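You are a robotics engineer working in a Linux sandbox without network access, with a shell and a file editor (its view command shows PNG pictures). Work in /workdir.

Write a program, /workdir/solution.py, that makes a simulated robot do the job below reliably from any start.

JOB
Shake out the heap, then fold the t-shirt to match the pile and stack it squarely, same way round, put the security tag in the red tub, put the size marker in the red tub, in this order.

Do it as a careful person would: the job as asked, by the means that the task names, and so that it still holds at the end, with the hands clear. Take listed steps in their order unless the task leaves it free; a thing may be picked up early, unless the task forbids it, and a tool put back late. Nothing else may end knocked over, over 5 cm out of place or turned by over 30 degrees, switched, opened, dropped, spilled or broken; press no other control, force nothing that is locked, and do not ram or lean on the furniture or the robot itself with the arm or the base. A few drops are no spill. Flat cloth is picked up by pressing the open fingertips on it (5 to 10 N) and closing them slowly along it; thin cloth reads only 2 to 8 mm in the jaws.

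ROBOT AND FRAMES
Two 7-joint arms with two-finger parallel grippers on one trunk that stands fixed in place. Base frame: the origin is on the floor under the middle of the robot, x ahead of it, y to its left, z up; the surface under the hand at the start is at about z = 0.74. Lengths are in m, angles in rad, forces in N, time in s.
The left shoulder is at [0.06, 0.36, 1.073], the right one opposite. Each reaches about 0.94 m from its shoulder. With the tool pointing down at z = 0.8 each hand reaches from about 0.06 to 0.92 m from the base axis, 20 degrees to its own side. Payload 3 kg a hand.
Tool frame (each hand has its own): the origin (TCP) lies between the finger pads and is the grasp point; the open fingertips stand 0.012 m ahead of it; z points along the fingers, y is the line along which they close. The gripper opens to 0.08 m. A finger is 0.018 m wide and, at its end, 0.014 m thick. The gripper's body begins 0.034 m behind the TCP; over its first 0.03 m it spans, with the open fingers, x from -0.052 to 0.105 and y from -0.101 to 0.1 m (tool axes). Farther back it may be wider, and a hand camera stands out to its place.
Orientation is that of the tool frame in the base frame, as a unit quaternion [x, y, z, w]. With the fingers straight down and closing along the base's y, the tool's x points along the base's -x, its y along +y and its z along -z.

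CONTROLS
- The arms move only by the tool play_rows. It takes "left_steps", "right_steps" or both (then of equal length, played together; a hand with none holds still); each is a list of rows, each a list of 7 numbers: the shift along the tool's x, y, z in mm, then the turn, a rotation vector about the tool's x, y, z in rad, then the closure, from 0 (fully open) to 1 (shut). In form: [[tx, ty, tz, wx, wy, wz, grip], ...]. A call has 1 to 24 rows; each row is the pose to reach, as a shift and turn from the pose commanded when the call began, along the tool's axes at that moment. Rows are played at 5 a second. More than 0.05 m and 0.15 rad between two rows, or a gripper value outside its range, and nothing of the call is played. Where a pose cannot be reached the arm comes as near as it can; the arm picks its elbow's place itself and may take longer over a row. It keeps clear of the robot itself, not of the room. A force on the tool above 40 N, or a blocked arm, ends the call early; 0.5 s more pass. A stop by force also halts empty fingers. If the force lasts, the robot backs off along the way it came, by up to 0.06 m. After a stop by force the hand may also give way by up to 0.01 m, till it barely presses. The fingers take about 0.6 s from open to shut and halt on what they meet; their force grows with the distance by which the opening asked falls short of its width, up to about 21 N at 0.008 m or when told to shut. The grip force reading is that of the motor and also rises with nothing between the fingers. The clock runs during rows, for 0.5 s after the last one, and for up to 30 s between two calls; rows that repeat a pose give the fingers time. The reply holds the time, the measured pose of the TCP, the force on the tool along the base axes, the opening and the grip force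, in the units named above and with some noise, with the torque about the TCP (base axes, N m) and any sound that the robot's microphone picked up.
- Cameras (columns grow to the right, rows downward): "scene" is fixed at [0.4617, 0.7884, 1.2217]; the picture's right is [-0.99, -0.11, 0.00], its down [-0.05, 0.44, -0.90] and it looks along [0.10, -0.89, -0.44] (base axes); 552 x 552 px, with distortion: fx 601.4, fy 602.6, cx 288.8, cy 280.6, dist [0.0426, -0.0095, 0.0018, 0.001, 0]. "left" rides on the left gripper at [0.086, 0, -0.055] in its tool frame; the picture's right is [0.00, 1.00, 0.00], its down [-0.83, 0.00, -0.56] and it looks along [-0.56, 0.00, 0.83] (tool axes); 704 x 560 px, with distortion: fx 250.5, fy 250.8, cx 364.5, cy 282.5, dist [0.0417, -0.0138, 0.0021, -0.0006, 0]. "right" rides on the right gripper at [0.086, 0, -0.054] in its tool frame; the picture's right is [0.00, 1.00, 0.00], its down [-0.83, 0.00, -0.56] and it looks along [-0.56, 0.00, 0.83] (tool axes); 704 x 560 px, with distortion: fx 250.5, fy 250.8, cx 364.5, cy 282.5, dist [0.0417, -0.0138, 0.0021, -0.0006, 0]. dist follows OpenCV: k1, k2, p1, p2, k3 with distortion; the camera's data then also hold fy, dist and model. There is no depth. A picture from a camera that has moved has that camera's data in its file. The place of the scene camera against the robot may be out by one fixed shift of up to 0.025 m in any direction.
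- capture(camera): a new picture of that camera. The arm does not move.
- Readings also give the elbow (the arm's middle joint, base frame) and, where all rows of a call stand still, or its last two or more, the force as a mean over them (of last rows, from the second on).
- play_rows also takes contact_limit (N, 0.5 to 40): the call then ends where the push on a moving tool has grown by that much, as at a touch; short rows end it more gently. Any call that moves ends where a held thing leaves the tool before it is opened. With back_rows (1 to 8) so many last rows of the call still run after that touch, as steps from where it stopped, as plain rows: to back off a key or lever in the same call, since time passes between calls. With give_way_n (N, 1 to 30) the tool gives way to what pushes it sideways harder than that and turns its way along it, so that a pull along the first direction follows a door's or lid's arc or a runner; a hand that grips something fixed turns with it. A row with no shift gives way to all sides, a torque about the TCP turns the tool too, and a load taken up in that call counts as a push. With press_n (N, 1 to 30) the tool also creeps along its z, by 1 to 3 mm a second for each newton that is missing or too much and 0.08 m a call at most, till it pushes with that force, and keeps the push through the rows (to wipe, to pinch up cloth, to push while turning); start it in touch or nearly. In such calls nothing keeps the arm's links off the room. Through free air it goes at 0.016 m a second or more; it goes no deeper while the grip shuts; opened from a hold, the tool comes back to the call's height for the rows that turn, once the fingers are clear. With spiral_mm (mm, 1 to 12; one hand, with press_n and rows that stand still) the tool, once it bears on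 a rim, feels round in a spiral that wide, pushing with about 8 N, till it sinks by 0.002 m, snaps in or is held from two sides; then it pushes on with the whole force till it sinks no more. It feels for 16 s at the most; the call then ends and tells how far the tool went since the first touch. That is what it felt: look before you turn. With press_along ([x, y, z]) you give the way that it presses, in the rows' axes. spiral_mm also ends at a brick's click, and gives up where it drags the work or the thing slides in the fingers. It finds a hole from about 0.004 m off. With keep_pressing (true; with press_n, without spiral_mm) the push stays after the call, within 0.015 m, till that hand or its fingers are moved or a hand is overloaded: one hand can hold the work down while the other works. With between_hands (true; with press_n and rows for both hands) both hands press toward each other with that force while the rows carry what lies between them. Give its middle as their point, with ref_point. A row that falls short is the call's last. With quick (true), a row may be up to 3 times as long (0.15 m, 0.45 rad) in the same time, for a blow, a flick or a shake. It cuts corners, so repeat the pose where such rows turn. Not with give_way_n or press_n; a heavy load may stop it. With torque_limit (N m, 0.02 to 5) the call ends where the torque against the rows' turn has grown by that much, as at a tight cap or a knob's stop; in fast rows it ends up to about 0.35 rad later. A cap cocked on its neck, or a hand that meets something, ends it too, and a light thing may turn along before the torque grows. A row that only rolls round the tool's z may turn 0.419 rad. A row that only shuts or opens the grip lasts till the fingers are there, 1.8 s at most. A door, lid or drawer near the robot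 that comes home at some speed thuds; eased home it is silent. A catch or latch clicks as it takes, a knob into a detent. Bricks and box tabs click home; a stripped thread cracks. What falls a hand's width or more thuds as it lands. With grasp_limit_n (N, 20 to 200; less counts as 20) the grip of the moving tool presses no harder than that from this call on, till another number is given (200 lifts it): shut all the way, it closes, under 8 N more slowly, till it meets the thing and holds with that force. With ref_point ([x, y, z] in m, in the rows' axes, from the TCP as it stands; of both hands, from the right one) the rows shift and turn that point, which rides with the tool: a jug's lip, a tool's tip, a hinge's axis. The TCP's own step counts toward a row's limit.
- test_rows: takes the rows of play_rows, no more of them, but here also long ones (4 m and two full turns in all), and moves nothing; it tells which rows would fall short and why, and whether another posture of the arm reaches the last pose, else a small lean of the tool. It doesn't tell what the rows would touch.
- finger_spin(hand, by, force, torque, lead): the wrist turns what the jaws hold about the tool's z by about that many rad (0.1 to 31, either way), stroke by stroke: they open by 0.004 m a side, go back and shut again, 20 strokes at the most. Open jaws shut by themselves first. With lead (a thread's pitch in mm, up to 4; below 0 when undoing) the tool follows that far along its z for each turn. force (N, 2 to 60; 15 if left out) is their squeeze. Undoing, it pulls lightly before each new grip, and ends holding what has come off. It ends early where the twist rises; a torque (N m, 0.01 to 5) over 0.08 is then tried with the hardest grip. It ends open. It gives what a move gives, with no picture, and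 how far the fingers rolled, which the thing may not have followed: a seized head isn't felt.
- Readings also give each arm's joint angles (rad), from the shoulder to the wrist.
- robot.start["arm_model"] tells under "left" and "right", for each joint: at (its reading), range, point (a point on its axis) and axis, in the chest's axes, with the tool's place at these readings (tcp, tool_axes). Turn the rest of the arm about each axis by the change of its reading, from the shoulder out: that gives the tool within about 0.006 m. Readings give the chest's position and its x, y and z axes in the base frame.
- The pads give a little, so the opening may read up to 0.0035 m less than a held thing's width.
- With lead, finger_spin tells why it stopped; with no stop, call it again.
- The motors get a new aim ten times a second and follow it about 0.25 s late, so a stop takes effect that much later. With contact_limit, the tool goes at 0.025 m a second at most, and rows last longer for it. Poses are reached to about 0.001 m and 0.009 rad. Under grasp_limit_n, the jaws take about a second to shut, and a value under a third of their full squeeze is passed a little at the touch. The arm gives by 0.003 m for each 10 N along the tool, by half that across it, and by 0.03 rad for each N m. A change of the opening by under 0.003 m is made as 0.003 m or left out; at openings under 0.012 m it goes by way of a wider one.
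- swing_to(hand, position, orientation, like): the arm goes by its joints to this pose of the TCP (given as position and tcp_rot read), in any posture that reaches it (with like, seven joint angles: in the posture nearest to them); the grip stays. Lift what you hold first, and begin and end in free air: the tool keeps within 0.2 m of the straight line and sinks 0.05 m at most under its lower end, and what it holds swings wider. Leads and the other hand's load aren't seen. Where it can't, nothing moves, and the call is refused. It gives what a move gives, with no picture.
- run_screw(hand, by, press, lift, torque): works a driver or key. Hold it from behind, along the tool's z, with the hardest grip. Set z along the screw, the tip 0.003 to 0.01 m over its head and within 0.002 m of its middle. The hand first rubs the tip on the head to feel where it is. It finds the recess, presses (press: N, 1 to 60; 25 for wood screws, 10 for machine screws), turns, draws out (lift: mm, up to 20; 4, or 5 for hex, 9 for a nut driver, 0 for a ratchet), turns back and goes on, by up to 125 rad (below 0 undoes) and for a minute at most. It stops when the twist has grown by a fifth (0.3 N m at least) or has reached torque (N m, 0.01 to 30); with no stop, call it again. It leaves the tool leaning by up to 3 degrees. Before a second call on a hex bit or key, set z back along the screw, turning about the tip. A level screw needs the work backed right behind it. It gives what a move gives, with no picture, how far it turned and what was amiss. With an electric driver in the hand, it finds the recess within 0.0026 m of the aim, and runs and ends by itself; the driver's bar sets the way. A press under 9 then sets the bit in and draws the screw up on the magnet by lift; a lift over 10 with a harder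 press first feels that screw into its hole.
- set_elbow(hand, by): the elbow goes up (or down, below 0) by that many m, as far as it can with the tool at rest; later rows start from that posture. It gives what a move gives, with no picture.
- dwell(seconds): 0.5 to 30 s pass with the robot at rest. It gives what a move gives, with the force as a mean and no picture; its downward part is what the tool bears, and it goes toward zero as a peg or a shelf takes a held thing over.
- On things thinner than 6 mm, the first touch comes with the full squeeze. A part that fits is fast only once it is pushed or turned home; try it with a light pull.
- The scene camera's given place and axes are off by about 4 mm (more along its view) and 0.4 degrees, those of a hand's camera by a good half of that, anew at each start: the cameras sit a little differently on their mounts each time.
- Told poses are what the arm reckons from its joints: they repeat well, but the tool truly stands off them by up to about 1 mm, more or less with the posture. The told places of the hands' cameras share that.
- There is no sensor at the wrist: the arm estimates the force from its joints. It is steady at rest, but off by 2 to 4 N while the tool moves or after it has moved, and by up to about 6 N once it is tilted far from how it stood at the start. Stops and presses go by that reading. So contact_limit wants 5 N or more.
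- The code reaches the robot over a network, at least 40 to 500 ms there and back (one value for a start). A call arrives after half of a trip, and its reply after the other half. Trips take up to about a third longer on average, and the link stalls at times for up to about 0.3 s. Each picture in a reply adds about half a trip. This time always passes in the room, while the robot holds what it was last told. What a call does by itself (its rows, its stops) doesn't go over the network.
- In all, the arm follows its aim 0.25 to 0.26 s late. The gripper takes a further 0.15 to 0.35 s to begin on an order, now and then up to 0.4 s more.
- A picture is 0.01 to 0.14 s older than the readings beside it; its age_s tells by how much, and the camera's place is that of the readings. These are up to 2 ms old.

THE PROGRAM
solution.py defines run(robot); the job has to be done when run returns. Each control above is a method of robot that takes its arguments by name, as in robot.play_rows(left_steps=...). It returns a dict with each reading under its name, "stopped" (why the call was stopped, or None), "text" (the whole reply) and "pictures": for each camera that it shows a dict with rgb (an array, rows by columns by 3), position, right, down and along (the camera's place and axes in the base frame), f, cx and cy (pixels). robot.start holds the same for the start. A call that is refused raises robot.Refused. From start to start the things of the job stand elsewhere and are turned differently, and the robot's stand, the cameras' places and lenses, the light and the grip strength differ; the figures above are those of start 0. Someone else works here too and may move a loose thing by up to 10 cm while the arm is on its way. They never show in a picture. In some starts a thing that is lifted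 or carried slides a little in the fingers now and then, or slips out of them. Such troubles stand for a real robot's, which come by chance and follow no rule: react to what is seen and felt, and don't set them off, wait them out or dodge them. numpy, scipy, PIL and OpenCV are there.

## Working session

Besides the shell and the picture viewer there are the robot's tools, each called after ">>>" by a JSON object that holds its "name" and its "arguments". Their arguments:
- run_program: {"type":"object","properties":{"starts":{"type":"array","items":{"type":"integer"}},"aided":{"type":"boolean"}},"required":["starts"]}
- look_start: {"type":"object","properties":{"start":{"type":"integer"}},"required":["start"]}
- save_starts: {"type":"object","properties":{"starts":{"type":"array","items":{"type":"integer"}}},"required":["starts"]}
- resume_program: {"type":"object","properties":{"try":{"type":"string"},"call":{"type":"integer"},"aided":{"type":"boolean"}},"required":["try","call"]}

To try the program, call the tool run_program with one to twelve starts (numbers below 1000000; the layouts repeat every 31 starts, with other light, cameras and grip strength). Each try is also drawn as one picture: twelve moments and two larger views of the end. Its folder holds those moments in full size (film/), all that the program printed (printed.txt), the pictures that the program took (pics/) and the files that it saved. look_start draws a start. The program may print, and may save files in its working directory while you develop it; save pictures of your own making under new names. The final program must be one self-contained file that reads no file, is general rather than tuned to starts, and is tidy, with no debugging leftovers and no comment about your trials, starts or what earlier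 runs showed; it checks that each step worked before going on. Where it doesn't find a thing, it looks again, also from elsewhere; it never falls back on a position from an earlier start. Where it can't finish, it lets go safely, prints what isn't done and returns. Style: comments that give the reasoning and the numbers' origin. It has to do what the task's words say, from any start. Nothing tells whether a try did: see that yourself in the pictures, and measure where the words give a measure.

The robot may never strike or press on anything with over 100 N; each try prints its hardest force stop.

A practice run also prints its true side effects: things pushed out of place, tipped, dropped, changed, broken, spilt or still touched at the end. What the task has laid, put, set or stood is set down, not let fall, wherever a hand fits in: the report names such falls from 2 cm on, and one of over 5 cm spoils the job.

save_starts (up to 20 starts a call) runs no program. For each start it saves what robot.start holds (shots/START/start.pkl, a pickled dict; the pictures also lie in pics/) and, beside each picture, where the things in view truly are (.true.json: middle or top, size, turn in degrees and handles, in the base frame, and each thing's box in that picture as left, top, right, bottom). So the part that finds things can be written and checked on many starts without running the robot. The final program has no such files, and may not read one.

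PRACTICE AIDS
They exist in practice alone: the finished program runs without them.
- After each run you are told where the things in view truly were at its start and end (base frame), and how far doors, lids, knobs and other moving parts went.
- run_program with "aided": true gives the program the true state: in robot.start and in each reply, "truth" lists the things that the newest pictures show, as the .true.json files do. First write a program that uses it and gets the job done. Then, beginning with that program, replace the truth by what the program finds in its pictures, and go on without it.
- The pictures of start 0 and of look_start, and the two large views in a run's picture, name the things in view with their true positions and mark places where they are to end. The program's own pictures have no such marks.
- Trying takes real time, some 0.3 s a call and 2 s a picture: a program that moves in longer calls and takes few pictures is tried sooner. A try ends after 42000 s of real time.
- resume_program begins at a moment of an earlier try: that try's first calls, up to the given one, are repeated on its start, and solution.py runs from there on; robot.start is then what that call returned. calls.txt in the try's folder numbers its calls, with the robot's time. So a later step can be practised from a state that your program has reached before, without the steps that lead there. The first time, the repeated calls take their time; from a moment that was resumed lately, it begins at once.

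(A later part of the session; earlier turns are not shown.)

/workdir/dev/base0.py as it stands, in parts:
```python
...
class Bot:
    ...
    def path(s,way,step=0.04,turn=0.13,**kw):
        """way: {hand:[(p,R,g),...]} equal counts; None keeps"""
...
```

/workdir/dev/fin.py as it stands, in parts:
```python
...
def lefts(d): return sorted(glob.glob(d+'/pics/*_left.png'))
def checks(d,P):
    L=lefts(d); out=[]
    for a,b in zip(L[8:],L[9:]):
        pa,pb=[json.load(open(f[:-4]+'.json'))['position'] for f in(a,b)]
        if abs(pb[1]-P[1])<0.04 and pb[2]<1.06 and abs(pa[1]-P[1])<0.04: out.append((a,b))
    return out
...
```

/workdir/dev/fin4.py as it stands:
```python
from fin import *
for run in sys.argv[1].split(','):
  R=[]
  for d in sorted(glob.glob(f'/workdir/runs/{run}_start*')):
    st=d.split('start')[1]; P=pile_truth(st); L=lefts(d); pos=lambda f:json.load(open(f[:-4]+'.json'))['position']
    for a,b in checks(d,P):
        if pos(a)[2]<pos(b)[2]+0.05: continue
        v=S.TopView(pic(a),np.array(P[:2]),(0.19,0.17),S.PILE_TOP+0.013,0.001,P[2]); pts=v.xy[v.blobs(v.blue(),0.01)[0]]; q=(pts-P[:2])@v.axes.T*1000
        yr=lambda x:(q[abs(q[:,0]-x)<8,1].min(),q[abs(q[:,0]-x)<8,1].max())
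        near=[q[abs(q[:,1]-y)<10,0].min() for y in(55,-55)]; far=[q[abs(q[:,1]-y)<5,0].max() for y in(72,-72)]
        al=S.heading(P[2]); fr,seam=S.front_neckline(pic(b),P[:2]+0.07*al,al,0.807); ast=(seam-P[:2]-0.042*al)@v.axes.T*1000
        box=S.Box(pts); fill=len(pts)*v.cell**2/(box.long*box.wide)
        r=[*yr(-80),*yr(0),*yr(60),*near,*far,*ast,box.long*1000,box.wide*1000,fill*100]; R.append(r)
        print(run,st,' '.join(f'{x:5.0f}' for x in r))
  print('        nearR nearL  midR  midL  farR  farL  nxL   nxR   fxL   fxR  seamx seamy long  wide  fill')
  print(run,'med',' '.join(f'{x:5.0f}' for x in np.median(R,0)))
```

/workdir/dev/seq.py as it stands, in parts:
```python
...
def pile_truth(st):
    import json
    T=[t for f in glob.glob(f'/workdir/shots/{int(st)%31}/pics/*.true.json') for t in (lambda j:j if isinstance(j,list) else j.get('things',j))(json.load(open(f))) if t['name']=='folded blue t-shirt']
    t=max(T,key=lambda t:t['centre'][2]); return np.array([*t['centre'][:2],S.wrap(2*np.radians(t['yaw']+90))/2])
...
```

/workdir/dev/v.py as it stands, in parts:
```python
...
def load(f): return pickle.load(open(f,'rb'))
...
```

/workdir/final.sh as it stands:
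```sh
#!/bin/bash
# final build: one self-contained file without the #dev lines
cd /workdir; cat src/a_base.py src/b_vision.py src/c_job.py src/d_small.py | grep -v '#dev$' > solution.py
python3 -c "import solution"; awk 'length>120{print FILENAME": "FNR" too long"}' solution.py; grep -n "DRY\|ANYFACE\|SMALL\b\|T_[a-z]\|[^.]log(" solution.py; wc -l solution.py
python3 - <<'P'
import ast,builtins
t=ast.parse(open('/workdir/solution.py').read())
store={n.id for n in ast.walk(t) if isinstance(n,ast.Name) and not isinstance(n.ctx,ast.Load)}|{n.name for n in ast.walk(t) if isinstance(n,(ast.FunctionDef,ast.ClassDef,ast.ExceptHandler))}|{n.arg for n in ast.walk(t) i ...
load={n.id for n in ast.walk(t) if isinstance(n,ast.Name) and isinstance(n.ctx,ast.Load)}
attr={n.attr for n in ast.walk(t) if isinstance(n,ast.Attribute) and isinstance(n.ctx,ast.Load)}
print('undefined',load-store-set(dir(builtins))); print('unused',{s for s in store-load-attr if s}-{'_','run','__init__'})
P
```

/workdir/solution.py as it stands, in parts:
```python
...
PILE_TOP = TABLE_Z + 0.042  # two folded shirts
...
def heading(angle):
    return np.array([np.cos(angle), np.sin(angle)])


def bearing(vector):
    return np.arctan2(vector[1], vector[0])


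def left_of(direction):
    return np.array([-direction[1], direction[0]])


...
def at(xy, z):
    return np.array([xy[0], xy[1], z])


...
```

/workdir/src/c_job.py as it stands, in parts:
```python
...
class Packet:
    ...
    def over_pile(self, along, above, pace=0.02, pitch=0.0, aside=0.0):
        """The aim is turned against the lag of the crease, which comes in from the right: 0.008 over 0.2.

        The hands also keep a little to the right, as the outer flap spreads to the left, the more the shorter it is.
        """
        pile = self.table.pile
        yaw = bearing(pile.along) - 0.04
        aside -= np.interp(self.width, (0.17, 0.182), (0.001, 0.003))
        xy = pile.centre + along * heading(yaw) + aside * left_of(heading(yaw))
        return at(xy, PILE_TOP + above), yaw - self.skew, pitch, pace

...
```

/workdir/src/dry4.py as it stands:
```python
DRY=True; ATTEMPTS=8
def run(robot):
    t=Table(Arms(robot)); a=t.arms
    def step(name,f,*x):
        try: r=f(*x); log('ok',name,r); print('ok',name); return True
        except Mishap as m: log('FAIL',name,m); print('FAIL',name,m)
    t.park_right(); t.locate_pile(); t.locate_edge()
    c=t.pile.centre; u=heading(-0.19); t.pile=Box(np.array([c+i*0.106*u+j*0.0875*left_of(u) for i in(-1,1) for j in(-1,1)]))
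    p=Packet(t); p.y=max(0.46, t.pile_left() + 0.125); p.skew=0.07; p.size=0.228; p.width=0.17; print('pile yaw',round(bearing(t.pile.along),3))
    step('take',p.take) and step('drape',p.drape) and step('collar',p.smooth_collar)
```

```bash
cd /workdir; ./final.sh; cp solution.py dev/final_072.py; mkdir -p dev/src_072; cp src/[a-d]_*.py dev/src_072; head -3 runs/070_start434/calls.txt; cd dev; python3 - <<'E'
from fin import *
import os
for run in('065','070'):
  for d in sorted(glob.glob(f'/workdir/runs/{run}_start*')):
    st=d.split('start')[1]; P=pile_truth(st); pos=lambda f:json.load(open(f[:-4]+'.json'))['position']
    C=[a for a,b in checks(d,P) if pos(a)[2]>pos(b)[2]+0.05]; L=lefts(d); t0=os.path.getmtime(L[0])
    print(st,int(st)%31,[os.path.basename(c) for c in C],[round((os.path.getmtime(c)-t0)/60) for c in C],round((os.path.getmtime(sorted(glob.glob(d+'/pics/*.png'))[-1])-t0)/60),open(d+'/calls.txt').read().strip().split('\n')[-1][:40])
E
```

```text
1511 solution.py
undefined set()
unused set()
1 1.6 s swing_to
2 2.9 s play_rows
3 3.3 s capture
405 2 ['214_left.png'] [0] 0 221 529.7 s swing_to
406 3 ['140_left.png'] [0] 0 157 324.6 s swing_to
407 4 ['139_left.png'] [0] 0 157 313.2 s swing_to
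408 5 ['150_left.png', '380_left.png'] [0, 0] 0 376 898.3 s swing_to
409 6 ['133_left.png', '356_left.png'] [0, 0] 0 356 796.8 s swing_to
414 11 ['132_left.png'] [0] 0 151 300.7 s swing_to
416 13 ['146_left.png'] [0] 0 164 331.9 s swing_to
420 17 ['215_left.png'] [0] 0 224 490.0 s swing_to
428 25 ['302_left.png'] [0] 0 308 679.9 s swing_to
430 27 ['216_left.png', '511_left.png', '719_left.png', '966_left.png'] [0, 0, 0, 0] 0 953 2167.2 s swing_to
431 28 ['130_left.png'] [0] 0 150 301.3 s swing_to
433 30 ['133_left.png'] [0] 0 151 296.7 s swing_to
434 0 ['331_left.png'] [0] 0 330 796.9 s swing_to
438 4 ['144_left.png'] [0] 0 159 355.8 s swing_to
439 5 ['145_left.png', '327_left.png'] [0, 0] 0 328 688.2 s swing_to
440 6 ['154_left.png', '524_left.png', '762_left.png'] [0, 0, 0] 0 745 1685.9 s swing_to
442 8 ['196_left.png', '546_left.png', '759_left.png', '981_left.png'] [0, 0, 0, 0] 0 961 2118.9 s swing_to
446 12 ['321_left.png', '496_left.png', '954_left.png'] [0, 0, 0] 0 917 2032.2 s swing_to
448 14 ['151_left.png', '458_left.png', '714_left.png'] [0, 0, 0] 0 699 1603.5 s swing_to
452 18 ['169_left.png'] [0] 0 186 356.5 s swing_to
453 19 ['135_left.png'] [0] 0 153 312.6 s swing_to
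456 22 ['207_left.png'] [0] 0 217 493.7 s swing_to
457 23 ['150_left.png'] [0] 0 167 322.5 s swing_to
461 27 ['214_left.png'] [0] 0 231 463.2 s swing_to
```

```bash
cd /workdir; cat runs/071_start58/t0.txt; echo; cp dev/final_072.py solution.py; cat >> solution.py <<'E'


import time as _time


class _OutOfTime(BaseException):
    pass


class _Guard:
    def __init__(self, robot):
        self.robot, self.start, self.Refused = robot, robot.start, robot.Refused

    def __getattr__(self, name):
        if "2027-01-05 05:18" <= _time.strftime("%Y-%m-%d %H:%M", _time.gmtime()) <= "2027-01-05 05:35":
            raise _OutOfTime
        return getattr(self.robot, name)


_run = run


def run(robot):
    try:
        _run(_Guard(robot))
    except _OutOfTime:
        print("UNFINISHED: ended by the practice time guard.")
E
python3 -c "import solution"; grep -n "robot\b" dev/final_072.py | head
```

```text
Tue Jan  5 03:18:32 2027
12:the base frame; "near" and "far" are as seen from the robot.
20:# The robot and the table, from their description.
172:    """Points on the gripper, by the measures in the robot's description.
195:    def __init__(self, robot):
196:        self.robot = robot
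197:        self.state = dict(robot.start)
211:            reply = getattr(self.robot, control)(**arguments)
212:        except self.robot.Refused as refusal:
354:    """The smallest rectangle round some points. `along` is its long direction, taken away from the robot."""
530:    Nearer lines belong to the floor and the robot's stand.
```

```bash
cd /workdir; sed -i 's/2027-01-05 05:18/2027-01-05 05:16/' solution.py; python3 -c "import solution" && echo ok
```

```text
ok
```

>>> {"name": "run_program", "arguments": {"starts": [466,467,468,469,470,471,472,473,474,475,476,477], "aided": false}}

```text
start 466: the program ran to its end; ended at 903 s after 407 calls; force stops 0; side effects: tee is still touched; picture: runs/072_start466/film.png
truly, at the start (base frame, m): blue t-shirt middle [0.668, 0.393, 0.77], its own corners (two of the hem, then the upper outer ends) [[0.598, 0.385, 0.742], [0.653, 0.391, 0.741], [0.705, 0.291, 0.741], [0.609, 0.468, 0.741]], the middle of its top edge [0.755, 0.366, 0.744], 20% lying open; security tag middle [0.482, -0.1, 0.749], turned -159.0 degrees; red tub top [0.653, -0.163, 0.743], turned -90.0 degrees; size marker middle [0.545, -0.14, 0.75], turned 71.0 degrees; folded blue t-shirt middle [0.571, 0.076, 0.771], turned -96.0 degrees; folded blue t-shirt middle [0.581, 0.074, 0.75], turned -98.0 degrees; lint sheet pack middle [0.615, -0.499, 0.807], turned -86.0 degrees; rim block pack middle [0.545, -0.499, 0.802], turned -85.0 degrees; display hook middle [0.735, -0.44, 0.807], turned -90.0 degrees; red tub middle [0.653, -0.163, 0.762], turned -90.0 degrees; display hook middle [0.735, -0.5, 0.807], turned -90.0 degrees; lint sheet pack middle [0.545, -0.582, 0.807], turned -85.0 degrees; rim block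 pack middle [0.615, -0.582, 0.802], turned -94.0 degrees; display hook middle [0.735, -0.56, 0.807], turned -90.0 degrees; clothes basket middle [0.867, -0.017, 0.765], turned -94.0 degrees
truly, at the end (base frame, m): blue t-shirt middle [0.564, 0.422, 0.782], its own corners (two of the hem, then the upper outer ends) [[0.541, 0.299, 0.951], [0.503, 0.335, 0.742], [0.65, 0.61, 0.741], [0.532, 0.492, 0.767]], the middle of its top edge [0.63, 0.498, 0.743], 30% lying open; security tag middle [0.482, -0.1, 0.749], turned -159.0 degrees; size marker middle [0.545, -0.14, 0.75], turned 71.0 degrees; folded blue t-shirt middle [0.571, 0.076, 0.771], turned -96.0 degrees; folded blue t-shirt middle [0.581, 0.074, 0.75], turned -98.0 degrees
Beginning again because a sleeve did not fold in.
Beginning again because the shirt does not lie squarely on the pile.
UNFINISHED: ended by the practice time guard.

start 467: the program ran to its end; ended at 848 s after 368 calls; force stops 0; side effects: tee is still touched; picture: runs/072_start467/film.png
truly, at the start (base frame, m): blue t-shirt middle [0.651, 0.318, 0.77], its own corners (two of the hem, then the upper outer ends) [[0.722, 0.326, 0.742], [0.666, 0.319, 0.741], [0.615, 0.419, 0.741], [0.711, 0.242, 0.741]], the middle of its top edge [0.564, 0.344, 0.744], 20% lying open; security tag middle [0.466, -0.219, 0.751], turned -52.0 degrees; red tub top [0.627, -0.203, 0.743], turned -103.0 degrees; size marker middle [0.475, -0.136, 0.75], turned -128.0 degrees; folded blue t-shirt middle [0.576, 0.023, 0.771], turned -88.0 degrees; folded blue t-shirt middle [0.586, 0.028, 0.75], turned -90.0 degrees; red tub middle [0.627, -0.203, 0.762], turned -103.0 degrees; rim block pack middle [0.545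, -0.549, 0.802], turned -85.0 degrees; lint sheet pack middle [0.615, -0.549, 0.807], turned -86.0 degrees; lint sheet pack middle [0.545, -0.632, 0.807], turned -85.0 degrees; display hook middle [0.735, -0.49, 0.807], turned -90.0 degrees; clothes basket middle [0.87, -0.071, 0.765], turned -86.0 degrees; rim block pack middle [0.615, -0.632, 0.802], turned -94.0 degrees; display hook middle [0.735, -0.55, 0.807], turned -90.0 degrees
truly, at the end (base frame, m): blue t-shirt middle [0.655, 0.421, 0.75], its own corners (two of the hem, then the upper outer ends) [[0.428, 0.4, 0.742], [0.614, 0.645, 0.743], [0.781, 0.593, 0.741], [0.627, 0.171, 0.748]], the middle of its top edge [0.639, 0.414, 0.746], 61% lying open; security tag middle [0.466, -0.219, 0.751], turned -52.0 degrees; red tub top [0.627, -0.203, 0.743], turned -103.0 degrees; size marker middle [0.475, -0.136, 0.75], turned -128.0 degrees; folded blue t-shirt middle [0.576, 0.023, 0.771], turned -88.0 degrees; folded blue t-shirt middle [0.586, 0.028, 0.75], turned -90.0 degrees; red tub middle [0.627, -0.203, 0.762], turned -103.0 degrees; clothes basket middle [0.87, -0.071, 0.765], turned -86.0 degrees
Beginning again because the shirt is not in the right hand.
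Beginning again because the shirt does not lie squarely on the pile.
UNFINISHED: ended by the practice time guard.

start 468: the program ran to its end; ended at 302 s after 159 calls; force stops 0; side effects: none; picture: runs/072_start468/film.png
truly, at the start (base frame, m): blue t-shirt middle [0.669, 0.493, 0.77], its own corners (two of the hem, then the upper outer ends) [[0.598, 0.485, 0.742], [0.653, 0.491, 0.741], [0.705, 0.391, 0.741], [0.609, 0.568, 0.741]], the middle of its top edge [0.756, 0.466, 0.744], 20% lying open; security tag middle [0.533, -0.047, 0.749], turned 75.0 degrees; red tub top [0.65, -0.057, 0.743], turned -85.0 degrees; size marker middle [0.549, -0.12, 0.75], turned -116.0 degrees; folded blue t-shirt middle [0.576, 0.174, 0.771], turned -79.0 degrees; rim block pack middle [0.545, -0.399, 0.802], turned -85.0 degrees; lint sheet pack middle [0.615, -0.399, 0.807], turned -86.0 degrees; folded blue t-shirt middle [0.587, 0.186, 0.75], turned -82.0 degrees; lint sheet pack middle [0.545, -0.482, 0.807], turned -86.0 degrees; rim block pack middle [0.615, -0.482, 0.802], turned -94.0 degrees; display hook middle [0.735, -0.34, 0.807], turned -90.0 degrees; display hook middle [0.735, -0.4, 0.807], turned -90.0 degrees; display hook middle [0.735, -0.46, 0.807], turned -90.0 degrees; red tub middle [0.65, -0.057, 0.762], turned -85.0 degrees; clothes basket middle [0.882, 0.107, 0.765], turned -87.0 degrees
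truly, at the end (base frame, m): blue t-shirt middle [0.578, 0.175, 0.795], its own corners (two of the hem, then the upper outer ends) [[0.668, 0.22, 0.783], [0.669, 0.137, 0.79], [0.586, 0.217, 0.79], [0.62, 0.167, 0.782]], the middle of its top edge [0.683, 0.194, 0.783], 27% lying open; security tag middle [0.632, -0.052, 0.753], turned 95.0 degrees; red tub top [0.65, -0.057, 0.743], turned -85.0 degrees; size marker middle [0.667, -0.056, 0.754], turned 107.0 degrees; rim block pack middle [0.545, -0.399, 0.802], turned -85.0 degrees; lint sheet pack middle [0.615, -0.399, 0.807], turned -86.0 degrees; lint sheet pack middle [0.545, -0.482, 0.807], turned -86.0 degrees; rim block pack middle [0.615, -0.482, 0.802], turned -94.0 degrees; display hook middle [0.735, -0.34, 0.807], turned -90.0 degrees; folded blue t-shirt middle [0.576, 0.174, 0.771], turned -79.0 degrees; display hook middle [0.735, -0.4, 0.807], turned -90.0 degrees; red tub middle [0.65, -0.057, 0.762], turned -85.0 degrees; folded blue t-shirt middle [0.587, 0.186, 0.75], turned -82.0 degrees; display hook middle [0.735, -0.46, 0.807], turned -90.0 degrees

start 469: the program ran to its end; ended at 322 s after 154 calls; force stops 0; side effects: none; picture: runs/072_start469/film.png
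truly, at the start (base frame, m): blue t-shirt middle [0.668, 0.493, 0.77], its own corners (two of the hem, then the upper outer ends) [[0.598, 0.485, 0.742], [0.653, 0.491, 0.741], [0.705, 0.391, 0.741], [0.609, 0.568, 0.741]], the middle of its top edge [0.755, 0.466, 0.744], 20% lying open; security tag middle [0.517, -0.007, 0.751], turned -64.0 degrees; red tub top [0.577, -0.137, 0.743], turned -158.0 degrees; size marker middle [0.467, 0.004, 0.75], turned -133.0 degrees; rim block pack middle [0.545, -0.399, 0.802], turned -85.0 degrees; lint sheet pack middle [0.615, -0.399, 0.807], turned -86.0 degrees; folded blue t-shirt middle [0.567, 0.143, 0.771], turned -88.0 degrees; red tub middle [0.577, -0.137, 0.762], turned -158.0 degrees; lint sheet pack middle [0.545, -0.482, 0.807], turned -85.0 degrees; folded blue t-shirt middle [0.577, 0.148, 0.75], turned -90.0 degrees; display hook middle [0.735, -0.34, 0.807], turned -90.0 degrees; rim block pack middle [0.615, -0.482, 0.802], turned -94.0 degrees; display hook middle [0.735, -0.4, 0.807], turned -90.0 degrees; display hook middle [0.735, -0.46, 0.807], turned -90.0 degrees
truly, at the end (base frame, m): blue t-shirt middle [0.559, 0.147, 0.794], its own corners (two of the hem, then the upper outer ends) [[0.649, 0.164, 0.783], [0.637, 0.101, 0.786], [0.574, 0.185, 0.796], [0.608, 0.168, 0.782]], the middle of its top edge [0.667, 0.151, 0.788], 26% lying open; security tag middle [0.576, -0.127, 0.755], turned -154.0 degrees; red tub top [0.579, -0.137, 0.743], turned -157.0 degrees; size marker middle [0.607, -0.166, 0.754], turned -39.0 degrees; rim block pack middle [0.545, -0.399, 0.802], turned -85.0 degrees; lint sheet pack middle [0.615, -0.399, 0.807], turned -86.0 degrees; lint sheet pack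 middle [0.545, -0.482, 0.807], turned -85.0 degrees; red tub middle [0.579, -0.137, 0.762], turned -157.0 degrees; rim block pack middle [0.615, -0.482, 0.802], turned -94.0 degrees; display hook middle [0.735, -0.34, 0.807], turned -90.0 degrees; display hook middle [0.735, -0.4, 0.807], turned -90.0 degrees; folded blue t-shirt middle [0.567, 0.143, 0.771], turned -88.0 degrees; display hook middle [0.735, -0.46, 0.807], turned -90.0 degrees; folded blue t-shirt middle [0.577, 0.148, 0.75], turned -90.0 degrees

start 470: the program ran to its end; ended at 966 s after 374 calls; force stops 0; side effects: tee is still touched; picture: runs/072_start470/film.png
truly, at the start (base frame, m): blue t-shirt middle [0.668, 0.393, 0.77], its own corners (two of the hem, then the upper outer ends) [[0.598, 0.385, 0.742], [0.653, 0.391, 0.741], [0.705, 0.291, 0.741], [0.609, 0.468, 0.741]], the middle of its top edge [0.755, 0.366, 0.744], 20% lying open; security tag middle [0.492, -0.201, 0.749], turned 15.0 degrees; red tub top [0.634, -0.145, 0.743], turned -100.0 degrees; size marker middle [0.466, -0.094, 0.75], turned 159.0 degrees; rim block pack middle [0.545, -0.499, 0.802], turned -85.0 degrees; lint sheet pack middle [0.615, -0.499, 0.807], turned -86.0 degrees; folded blue t-shirt middle [0.583, 0.071, 0.771], turned -95.0 degrees; display hook middle [0.735, -0.44, 0.807], turned -90.0 degrees; folded blue t-shirt middle [0.592, 0.069, 0.75], turned -97.0 degrees; red tub middle [0.634, -0.145, 0.762], turned -100.0 degrees; lint sheet pack middle [0.545, -0.582, 0.807], turned -85.0 degrees; display hook middle [0.735, -0.5, 0.807], turned -90.0 degrees; rim block pack middle [0.615, -0.582, 0.802], turned -94.0 degrees; display hook middle [0.735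, -0.56, 0.807], turned -90.0 degrees
truly, at the end (base frame, m): blue t-shirt middle [0.576, 0.397, 0.785], its own corners (two of the hem, then the upper outer ends) [[0.506, 0.335, 0.742], [0.519, 0.288, 0.957], [0.531, 0.464, 0.767], [0.681, 0.442, 0.741]], the middle of its top edge [0.571, 0.545, 0.743], 33% lying open; security tag middle [0.492, -0.201, 0.749], turned 15.0 degrees; red tub top [0.634, -0.145, 0.743], turned -100.0 degrees; size marker middle [0.466, -0.094, 0.75], turned 159.0 degrees; folded blue t-shirt middle [0.583, 0.071, 0.771], turned -95.0 degrees; folded blue t-shirt middle [0.592, 0.069, 0.75], turned -97.0 degrees
Beginning again because the shirt does not lie squarely on the pile.
Beginning again because the shirt is not folded to the pile's shape.
UNFINISHED: ended by the practice time guard.

start 471: the program ran to its end; ended at 358 s after 170 calls; force stops 0; side effects: none; picture: runs/072_start471/film.png
truly, at the start (base frame, m): blue t-shirt middle [0.668, 0.393, 0.77], its own corners (two of the hem, then the upper outer ends) [[0.598, 0.385, 0.742], [0.653, 0.391, 0.741], [0.705, 0.291, 0.741], [0.609, 0.468, 0.741]], the middle of its top edge [0.755, 0.366, 0.744], 20% lying open; security tag middle [0.549, -0.163, 0.749], turned -23.0 degrees; red tub top [0.67, -0.162, 0.743], turned -91.0 degrees; size marker middle [0.485, -0.132, 0.75], turned -147.0 degrees; folded blue t-shirt middle [0.582, 0.057, 0.771], turned -89.0 degrees; folded blue t-shirt middle [0.592, 0.061, 0.75], turned -91.0 degrees; rim block pack middle [0.545, -0.499, 0.802], turned -85.0 degrees; lint sheet pack middle [0.615, -0.499, 0.807], turned -86.0 degrees; display hook middle [0.735, -0.44, 0.807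], turned -90.0 degrees; lint sheet pack middle [0.545, -0.582, 0.807], turned -85.0 degrees; rim block pack middle [0.615, -0.582, 0.802], turned -94.0 degrees; display hook middle [0.735, -0.5, 0.807], turned -90.0 degrees; red tub middle [0.67, -0.162, 0.762], turned -91.0 degrees; display hook middle [0.735, -0.56, 0.807], turned -90.0 degrees
truly, at the end (base frame, m): blue t-shirt middle [0.569, 0.057, 0.794], its own corners (two of the hem, then the upper outer ends) [[0.668, 0.092, 0.789], [0.655, -0.002, 0.791], [0.58, 0.096, 0.799], [0.631, 0.101, 0.784]], the middle of its top edge [0.683, 0.047, 0.783], 28% lying open; security tag middle [0.658, -0.159, 0.753], turned 90.0 degrees; red tub top [0.67, -0.162, 0.743], turned -91.0 degrees; size marker middle [0.697, -0.164, 0.754], turned 179.0 degrees; rim block pack middle [0.545, -0.499, 0.802], turned -85.0 degrees; lint sheet pack middle [0.615, -0.499, 0.807], turned -86.0 degrees; red tub middle [0.67, -0.162, 0.762], turned -91.0 degrees; lint sheet pack middle [0.545, -0.582, 0.807], turned -85.0 degrees; rim block pack middle [0.615, -0.582, 0.802], turned -94.0 degrees; display hook middle [0.735, -0.44, 0.807], turned -90.0 degrees

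start 472: the program ran to its end; ended at 518 s after 223 calls; force stops 0; side effects: none; picture: runs/072_start472/film.png
truly, at the start (base frame, m): blue t-shirt middle [0.651, 0.318, 0.77], its own corners (two of the hem, then the upper outer ends) [[0.722, 0.326, 0.742], [0.666, 0.319, 0.741], [0.615, 0.419, 0.741], [0.711, 0.242, 0.741]], the middle of its top edge [0.564, 0.344, 0.744], 20% lying open; security tag middle [0.465, -0.202, 0.749], turned -98.0 degrees; red tub top [0.581, -0.146, 0.743], turned -92.0 degrees; size marker middle [0.5, -0.256, 0.75], turned -177.0 degrees; folded blue t-shirt middle [0.571, 0.037, 0.771], turned -82.0 degrees; folded blue t-shirt middle [0.583, 0.047, 0.75], turned -85.0 degrees; lint sheet pack middle [0.615, -0.549, 0.807], turned -86.0 degrees; rim block pack middle [0.545, -0.549, 0.802], turned -85.0 degrees; display hook middle [0.735, -0.49, 0.807], turned -90.0 degrees; red tub middle [0.581, -0.146, 0.762], turned -92.0 degrees; display hook middle [0.735, -0.55, 0.807], turned -90.0 degrees; lint sheet pack middle [0.545, -0.632, 0.807], turned -85.0 degrees; rim block pack middle [0.615, -0.632, 0.802], turned -94.0 degrees; display hook middle [0.735, -0.61, 0.807], turned -90.0 degrees
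truly, at the end (base frame, m): blue t-shirt middle [0.56, 0.034, 0.796], its own corners (two of the hem, then the upper outer ends) [[0.622, 0.07, 0.784], [0.648, -0.001, 0.797], [0.608, -0.011, 0.782], [0.564, 0.097, 0.782]], the middle of its top edge [0.659, 0.043, 0.784], 25% lying open; security tag middle [0.581, -0.148, 0.753], turned 178.0 degrees; red tub top [0.581, -0.146, 0.743], turned -92.0 degrees; size marker middle [0.594, -0.121, 0.754], turned 180.0 degrees; red tub middle [0.581, -0.146, 0.762], turned -92.0 degrees; rim block pack middle [0.545, -0.549, 0.802], turned -85.0 degrees; lint sheet pack middle [0.615, -0.549, 0.807], turned -86.0 degrees; folded blue t-shirt middle [0.571, 0.037, 0.771], turned -82.0 degrees; lint sheet pack middle [0.545, -0.632, 0.807], turned -85.0 degrees

start 473: the program ran to its end; ended at 928 s after 398 calls; force stops 0; side effects: tee is still touched; picture: runs/072_start473/film.png
truly, at the start (base frame, m): blue t-shirt middle [0.651, 0.418, 0.77], its own corners (two of the hem, then the upper outer ends) [[0.722, 0.426, 0.742], [0.666, 0.419, 0.741], [0.615, 0.519, 0.741], [0.711, 0.342, 0.741]], the middle of its top edge [0.564, 0.444, 0.744], 20% lying open; security tag middle [0.471, -0.069, 0.749], turned 18.0 degrees; red tub top [0.62, -0.07, 0.743], turned -97.0 degrees; size marker middle [0.473, -0.147, 0.75], turned 79.0 degrees; folded blue t-shirt middle [0.588, 0.135, 0.771], turned -82.0 degrees; folded blue t-shirt middle [0.599, 0.145, 0.75], turned -85.0 degrees; rim block pack middle [0.545, -0.449, 0.802], turned -85.0 degrees; lint sheet pack middle [0.615, -0.449, 0.807], turned -86.0 degrees; red tub middle [0.62, -0.07, 0.762], turned -97.0 degrees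; lint sheet pack middle [0.545, -0.532, 0.807], turned -85.0 degrees; display hook middle [0.735, -0.39, 0.807], turned -90.0 degrees; rim block pack middle [0.615, -0.532, 0.802], turned -94.0 degrees
truly, at the end (base frame, m): blue t-shirt middle [0.568, 0.443, 0.796], its own corners (two of the hem, then the upper outer ends) [[0.601, 0.623, 0.742], [0.543, 0.427, 0.742], [0.55, 0.368, 0.95], [0.537, 0.603, 0.744]], the middle of its top edge [0.621, 0.393, 0.802], 25% lying open; security tag middle [0.471, -0.069, 0.749], turned 18.0 degrees; red tub top [0.62, -0.07, 0.743], turned -97.0 degrees; size marker middle [0.473, -0.147, 0.75], turned 79.0 degrees; folded blue t-shirt middle [0.588, 0.135, 0.771], turned -82.0 degrees; folded blue t-shirt middle [0.599, 0.145, 0.75], turned -85.0 degrees
Beginning again because the hem does not lie free.
Beginning again because the shirt does not lie squarely on the pile.
UNFINISHED: ended by the practice time guard.

start 474: the program ran to its end; ended at 805 s after 357 calls; force stops 0; side effects: tee is still touched; picture: runs/072_start474/film.png
truly, at the start (base frame, m): blue t-shirt middle [0.668, 0.493, 0.77], its own corners (two of the hem, then the upper outer ends) [[0.598, 0.485, 0.742], [0.653, 0.491, 0.741], [0.705, 0.391, 0.741], [0.609, 0.568, 0.741]], the middle of its top edge [0.755, 0.466, 0.744], 20% lying open; security tag middle [0.509, -0.033, 0.749], turned 153.0 degrees; red tub top [0.636, -0.013, 0.743], turned -88.0 degrees; size marker middle [0.552, -0.113, 0.75], turned -162.0 degrees; folded blue t-shirt middle [0.578, 0.187, 0.771], turned -84.0 degrees; folded blue t-shirt middle [0.59, 0.195, 0.75], turned -87.0 degrees; lint sheet pack middle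 [0.615, -0.399, 0.807], turned -86.0 degrees; rim block pack middle [0.545, -0.399, 0.802], turned -85.0 degrees; red tub middle [0.636, -0.013, 0.762], turned -88.0 degrees; display hook middle [0.735, -0.34, 0.807], turned -90.0 degrees; display hook middle [0.735, -0.4, 0.807], turned -90.0 degrees; lint sheet pack middle [0.545, -0.482, 0.807], turned -85.0 degrees; rim block pack middle [0.615, -0.482, 0.802], turned -94.0 degrees; display hook middle [0.735, -0.46, 0.807], turned -90.0 degrees; clothes basket middle [0.877, 0.115, 0.765], turned -91.0 degrees
truly, at the end (base frame, m): blue t-shirt middle [0.576, 0.582, 0.751], its own corners (two of the hem, then the upper outer ends) [[0.484, 0.703, 0.742], [0.485, 0.488, 0.755], [0.548, 0.592, 0.758], [0.542, 0.702, 0.756]], the middle of its top edge [0.458, 0.549, 0.742], 36% lying open; security tag middle [0.509, -0.033, 0.749], turned 153.0 degrees; red tub top [0.636, -0.013, 0.743], turned -88.0 degrees; size marker middle [0.552, -0.113, 0.75], turned -162.0 degrees; rim block pack middle [0.545, -0.399, 0.802], turned -85.0 degrees; lint sheet pack middle [0.615, -0.399, 0.807], turned -86.0 degrees; lint sheet pack middle [0.545, -0.482, 0.807], turned -85.0 degrees; rim block pack middle [0.615, -0.482, 0.802], turned -94.0 degrees; display hook middle [0.735, -0.34, 0.807], turned -90.0 degrees; folded blue t-shirt middle [0.59, 0.195, 0.75], turned -87.0 degrees; display hook middle [0.735, -0.4, 0.807], turned -90.0 degrees; folded blue t-shirt middle [0.578, 0.187, 0.771], turned -84.0 degrees; red tub middle [0.636, -0.013, 0.762], turned -88.0 degrees; display hook middle [0.735, -0.46, 0.807], turned -90.0 degrees
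Beginning again because the shirt does not lie squarely on the pile.
UNFINISHED: ended by the practice time guard.

start 475: the program ran to its end; ended at 462 s after 210 calls; force stops 0; side effects: none; picture: runs/072_start475/film.png
truly, at the start (base frame, m): blue t-shirt middle [0.651, 0.368, 0.77], its own corners (two of the hem, then the upper outer ends) [[0.722, 0.376, 0.742], [0.666, 0.369, 0.741], [0.615, 0.469, 0.741], [0.711, 0.292, 0.741]], the middle of its top edge [0.564, 0.394, 0.744], 20% lying open; security tag middle [0.521, -0.098, 0.749], turned -72.0 degrees; red tub top [0.642, -0.144, 0.743], turned -90.0 degrees; size marker middle [0.463, -0.094, 0.75], turned -151.0 degrees; folded blue t-shirt middle [0.557, 0.06, 0.771], turned -89.0 degrees; folded blue t-shirt middle [0.567, 0.064, 0.75], turned -92.0 degrees; rim block pack middle [0.545, -0.499, 0.802], turned -85.0 degrees; lint sheet pack middle [0.615, -0.499, 0.807], turned -86.0 degrees; red tub middle [0.642, -0.144, 0.762], turned -90.0 degrees; clothes basket middle [0.869, -0.024, 0.765], turned -85.0 degrees; lint sheet pack middle [0.545, -0.582, 0.807], turned -85.0 degrees; display hook middle [0.735, -0.44, 0.807], turned -90.0 degrees
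truly, at the end (base frame, m): blue t-shirt middle [0.556, 0.057, 0.795], its own corners (two of the hem, then the upper outer ends) [[0.653, 0.088, 0.783], [0.648, 0.002, 0.783], [0.579, 0.06, 0.782], [0.608, 0.094, 0.782]], the middle of its top edge [0.659, 0.07, 0.788], 28% lying open; security tag middle [0.618, -0.152, 0.753], turned -90.0 degrees; red tub top [0.642, -0.144, 0.743], turned -90.0 degrees; size marker middle [0.664, -0.148, 0.754], turned 90.0 degrees; rim block pack middle [0.545, -0.499, 0.802], turned -85.0 degrees; lint sheet pack middle [0.615, -0.499, 0.807], turned -86.0 degrees; red tub middle [0.642, -0.144, 0.762], turned -90.0 degrees; lint sheet pack middle [0.545, -0.582, 0.807], turned -85.0 degrees; rim block pack middle [0.615, -0.582, 0.802], turned -94.0 degrees; display hook middle [0.735, -0.44, 0.807], turned -90.0 degrees

start 476: the program ran to its end; ended at 922 s after 401 calls; force stops 0; side effects: tee is still touched; picture: runs/072_start476/film.png
truly, at the start (base frame, m): blue t-shirt middle [0.668, 0.393, 0.77], its own corners (two of the hem, then the upper outer ends) [[0.598, 0.385, 0.742], [0.653, 0.391, 0.741], [0.705, 0.291, 0.741], [0.609, 0.468, 0.741]], the middle of its top edge [0.755, 0.366, 0.744], 20% lying open; security tag middle [0.519, -0.183, 0.749], turned 98.0 degrees; red tub top [0.652, -0.127, 0.743], turned -102.0 degrees; size marker middle [0.54, -0.104, 0.75], turned 45.0 degrees; folded blue t-shirt middle [0.579, 0.122, 0.771], turned -82.0 degrees; rim block pack middle [0.545, -0.499, 0.802], turned -85.0 degrees; folded blue t-shirt middle [0.59, 0.132, 0.75], turned -85.0 degrees; lint sheet pack middle [0.615, -0.499, 0.807], turned -86.0 degrees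; lint sheet pack middle [0.545, -0.582, 0.807], turned -85.0 degrees; rim block pack middle [0.615, -0.582, 0.802], turned -94.0 degrees; display hook middle [0.735, -0.44, 0.807], turned -90.0 degrees; display hook middle [0.735, -0.5, 0.807], turned -90.0 degrees; red tub middle [0.652, -0.127, 0.762], turned -102.0 degrees
truly, at the end (base frame, m): blue t-shirt middle [0.627, 0.696, 1.012], its own corners (two of the hem, then the upper outer ends) [[0.633, 0.704, 0.774], [0.601, 0.673, 0.946], [0.601, 0.71, 1.265], [0.599, 0.72, 0.825]], the middle of its top edge [0.664, 0.757, 1.072], 10% lying open; red tub top [0.652, -0.127, 0.743], turned -102.0 degrees; size marker middle [0.54, -0.104, 0.75], turned 45.0 degrees; folded blue t-shirt middle [0.579, 0.122, 0.771], turned -82.0 degrees; folded blue t-shirt middle [0.59, 0.132, 0.75], turned -85.0 degrees
Beginning again because the shirt does not lie squarely on the pile.
Beginning again because the shirt does not lie squarely on the pile.
UNFINISHED: ended by the practice time guard.

start 477: the program ran to its end; ended at 421 s after 180 calls; force stops 0; side effects: none; picture: runs/072_start477/film.png
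truly, at the start (base frame, m): blue t-shirt middle [0.668, 0.393, 0.77], its own corners (two of the hem, then the upper outer ends) [[0.598, 0.385, 0.742], [0.653, 0.391, 0.741], [0.705, 0.291, 0.741], [0.609, 0.468, 0.741]], the middle of its top edge [0.755, 0.366, 0.744], 20% lying open; security tag middle [0.481, -0.128, 0.749], turned -18.0 degrees; red tub top [0.643, -0.15, 0.743], turned -79.0 degrees; size marker middle [0.53, -0.204, 0.75], turned -53.0 degrees; folded blue t-shirt middle [0.569, 0.121, 0.771], turned -91.0 degrees; folded blue t-shirt middle [0.579, 0.123, 0.75], turned -94.0 degrees; lint sheet pack middle [0.615, -0.499, 0.807], turned -86.0 degrees; rim block pack middle [0.545, -0.499, 0.802], turned -85.0 degrees; display hook middle [0.735, -0.44, 0.807], turned -90.0 degrees; lint sheet pack middle [0.545, -0.582, 0.807], turned -85.0 degrees; display hook middle [0.735, -0.5, 0.807], turned -90.0 degrees; rim block pack middle [0.615, -0.582, 0.802], turned -94.0 degrees; clothes basket middle [0.874, 0.017, 0.765], turned -85.0 degrees; display hook middle [0.735, -0.56, 0.807], turned -90.0 degrees; red tub middle [0.643, -0.15, 0.762], turned -79.0 degrees
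truly, at the end (base frame, m): blue t-shirt middle [0.55, 0.119, 0.795], its own corners (two of the hem, then the upper outer ends) [[0.651, 0.154, 0.783], [0.63, 0.07, 0.799], [0.578, 0.155, 0.79], [0.55, 0.107, 0.788]], the middle of its top edge [0.651, 0.119, 0.783], 26% lying open; security tag middle [0.627, -0.144, 0.753], turned 101.0 degrees; red tub top [0.643, -0.15, 0.743], turned -79.0 degrees; size marker middle [0.669, -0.144, 0.754], turned -79.0 degrees; rim block pack middle [0.545, -0.499, 0.802], turned -85.0 degrees; lint sheet pack middle [0.615, -0.499, 0.807], turned -86.0 degrees; red tub middle [0.643, -0.15, 0.762], turned -79.0 degrees; lint sheet pack middle [0.545, -0.582, 0.807], turned -85.0 degrees; rim block pack middle [0.615, -0.582, 0.802], turned -94.0 degrees; display hook middle [0.735, -0.44, 0.807], turned -90.0 degrees; folded blue t-shirt middle [0.569, 0.121, 0.771], turned -91.0 degrees
```

```bash
cd /workdir; cp dev/final_072.py solution.py; cd dev; timeout 60 python3 fin.py 072; cp o.png fin072.png; timeout 60 python3 fin4.py 072
```

```text
072 466  -113    81   -91    87   -90    90  -126  -119    90    86     1   -16   227   194    89
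072 467  -107    81   -83    83   -83    85  -131  -124    87    84    22    42   235   185    85
072 468   -93    88   -89    94   -87    97  -110  -107   107   116     6     3   226   185    94
072 469   -88    87   -87    89   -86    88  -106  -109    99    96    -2    -3   222   177    93
072 470  -118    88  -100    91   -90    92  -122  -115    93   100   -10    -1   227   208    88
072 471   -91    93   -91    90   -97    92  -116  -125   105   100    -4   -14   236   191    91
072 472   -93    83   -90    87   -91    87  -117  -118    91    99    -3    -5   226   181    92
072 473  -119    83  -111    84  -107    87  -116  -118    93    97    -5    -5   228   203    91
072 474  -105   106   -94   108   -88   100  -100  -100   113   115    13    -2   232   212    87
072 475  -105    85  -103    91   -97    95  -108  -108   100   103     0     4   222   199    92
072 476  -115    85  -102    93   -91    97  -119  -109    91    97    -6    -2   221   200    91
072 476   -97   135   -88   116   -83   108  -112  -105    91    93     6     0   234   229    79
072 477   -96    86   -93    86   -95    83  -126  -122    89    85    -9     3   226   184    93
        nearR nearL  midR  midL  farR  farL  nxL   nxR   fxL   fxR  seamx seamy long  wide  fill
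072 med  -105    86   -91    90   -90    92  -116  -115    93    97    -2    -2   227   194    91
```

View /workdir/dev/fin072.png

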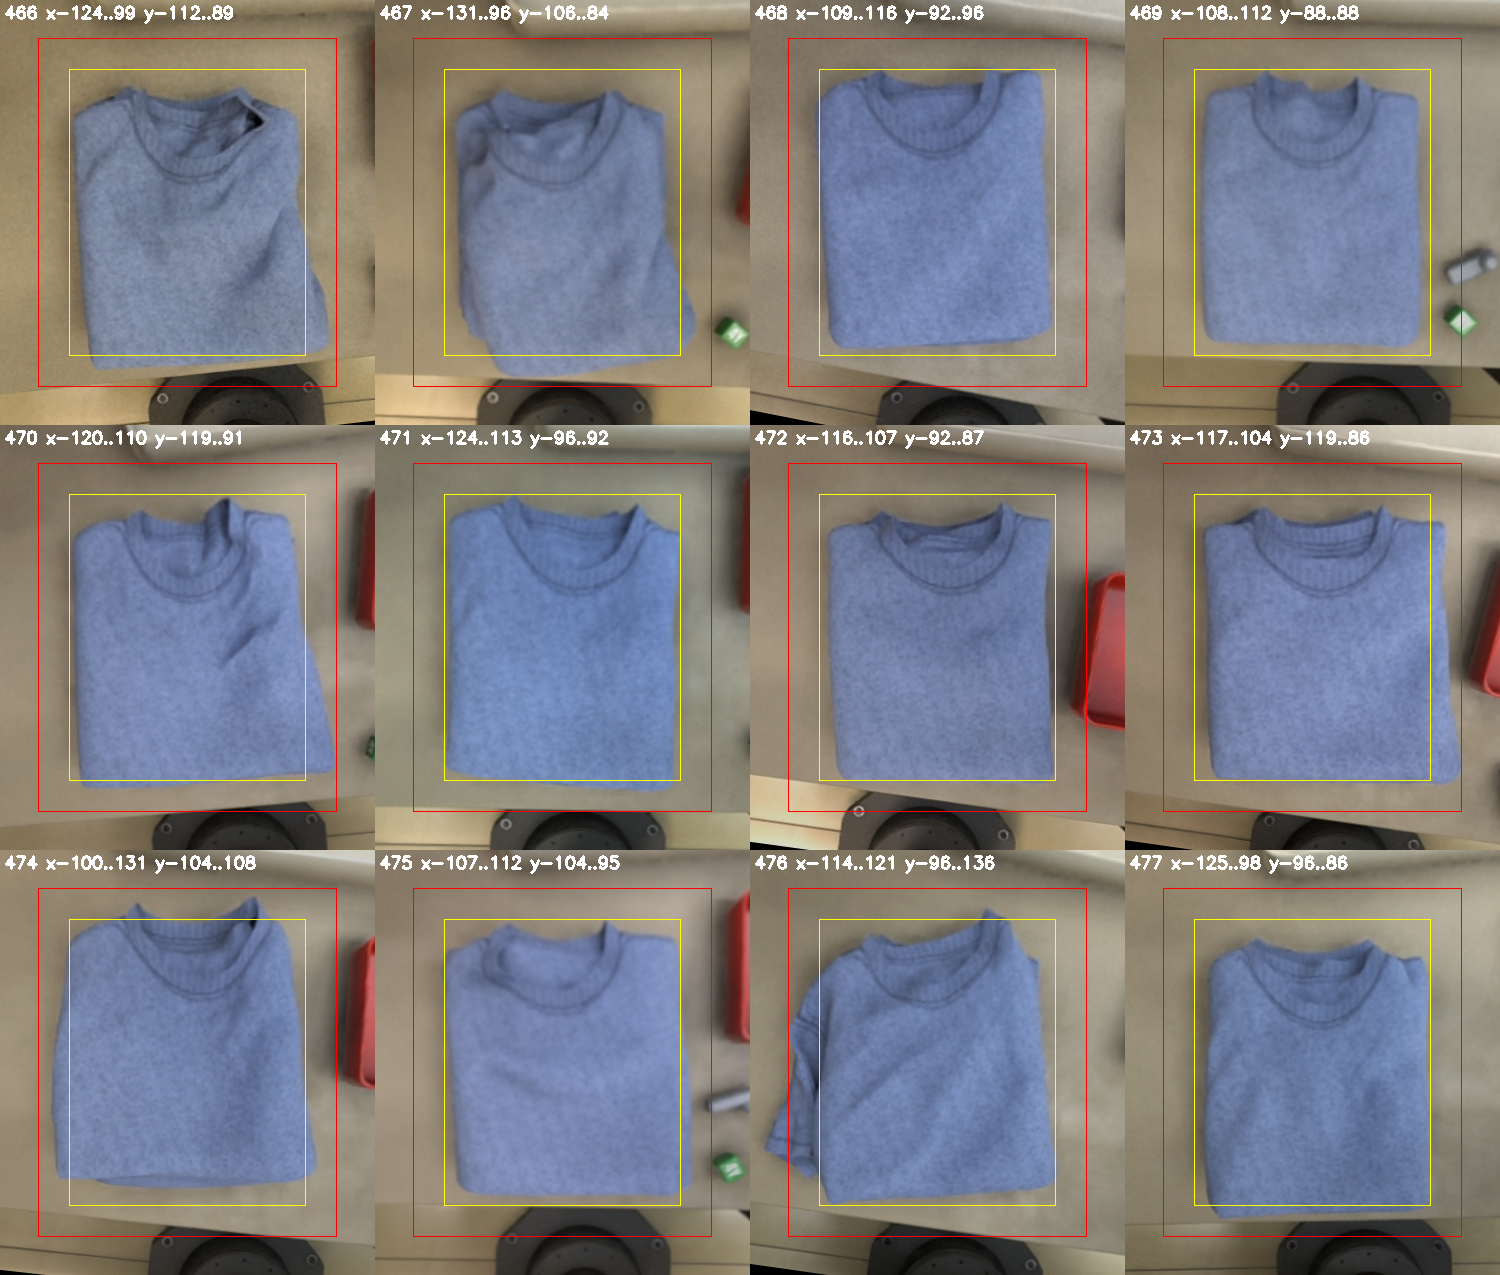

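```bash
cd /workdir; python3 - <<'E'
p='src/c_job.py'; s=open(p).read()
a=s[s.index('        """The aim is turned against'):s.index('        return at(xy, PILE_TOP + above), yaw - self.skew')]
s=s.replace(a,'''        """The crease tends to land 0.01 right of the shoulders; a small turn and shift of the aim share that out."""
        pile = self.table.pile
        yaw = bearing(pile.along) - 0.04
        xy = pile.centre + along * heading(yaw) + (aside + 0.002) * left_of(heading(yaw))
''')
open(p,'w').write(s)
E
./final.sh; cp solution.py dev/final_073.py; diff dev/final_072.py dev/final_073.py; ./mk.sh src/dry4.py
```

```text
1507 solution.py
undefined set()
unused set()
1165,1168c1165
<         """The aim is turned against the lag of the crease, which comes in from the right: 0.008 over 0.2.
< 
<         The hands also keep a little to the right, as the outer flap spreads to the left, the more the shorter it is.
<         """
---
>         """The crease tends to land 0.01 right of the shoulders; a small turn and shift of the aim share that out."""
1171,1172c1168
<         aside -= np.interp(self.width, (0.17, 0.182), (0.001, 0.003))
<         xy = pile.centre + along * heading(yaw) + aside * left_of(heading(yaw))
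---
>         xy = pile.centre + along * heading(yaw) + (aside + 0.002) * left_of(heading(yaw))
```

>>> {"name": "resume_program", "arguments": {"try": "064_start58", "call": 1, "aided": true}}

```text
start 58: the program ran to its end; ended at 99 s after 50 calls; force stops 0; side effects: none; picture: runs/073_start58/film.png
truly, at the start (base frame, m): blue t-shirt middle [0.651, 0.468, 0.77], its own corners (two of the hem, then the upper outer ends) [[0.722, 0.476, 0.742], [0.666, 0.469, 0.741], [0.615, 0.569, 0.741], [0.711, 0.392, 0.741]], the middle of its top edge [0.564, 0.494, 0.744], 20% lying open; security tag middle [0.518, -0.095, 0.749], turned -92.0 degrees; red tub top [0.647, 0.01, 0.743], turned -88.0 degrees; size marker middle [0.548, -0.036, 0.75], turned -142.0 degrees; folded blue t-shirt middle [0.575, 0.213, 0.771], turned -82.0 degrees; folded blue t-shirt middle [0.586, 0.224, 0.75], turned -84.0 degrees; lint sheet pack middle [0.615, -0.399, 0.807], turned -86.0 degrees; rim block pack middle [0.545, -0.399, 0.802], turned -85.0 degrees; display hook middle [0.735, -0.34, 0.807], turned -90.0 degrees; display hook middle [0.735, -0.4, 0.807], turned -90.0 degrees; lint sheet pack middle [0.545, -0.482, 0.807], turned -85.0 degrees; rim block pack middle [0.615, -0.482, 0.802], turned -94.0 degrees; red tub middle [0.647, 0.01, 0.762], turned -88.0 degrees; display hook middle [0.735, -0.46, 0.807], turned -90.0 degrees; clothes basket middle [0.858, 0.074, 0.765], turned -89.0 degrees
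truly, at the end (base frame, m): blue t-shirt middle [0.651, 0.468, 0.77], its own corners (two of the hem, then the upper outer ends) [[0.722, 0.476, 0.742], [0.666, 0.469, 0.741], [0.615, 0.569, 0.741], [0.711, 0.392, 0.741]], the middle of its top edge [0.564, 0.494, 0.744], 20% lying open; security tag middle [0.518, -0.095, 0.749], turned -92.0 degrees; red tub top [0.647, 0.01, 0.743], turned -88.0 degrees; size marker middle [0.548, -0.036, 0.75], turned -142.0 degrees; folded blue t-shirt middle [0.575, 0.213, 0.771], turned -82.0 degrees; folded blue t-shirt middle [0.586, 0.224, 0.75], turned -84.0 degrees; red tub middle [0.647, 0.01, 0.762], turned -88.0 degrees; rim block pack middle [0.545, -0.399, 0.802], turned -85.0 degrees; clothes basket middle [0.858, 0.074, 0.765], turned -89.0 degrees; lint sheet pack middle [0.615, -0.399, 0.807], turned -86.0 degrees; lint sheet pack middle [0.545, -0.482, 0.807], turned -85.0 degrees; rim block pack middle [0.615, -0.482, 0.802], turned -94.0 degrees; display hook middle [0.735, -0.34, 0.807], turned -90.0 degrees; display hook middle [0.735, -0.4, 0.807], turned -90.0 degrees; display hook middle [0.735, -0.46, 0.807], turned -90.0 degrees
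pile yaw -0.19
ok take
ok drape
ok collar
```

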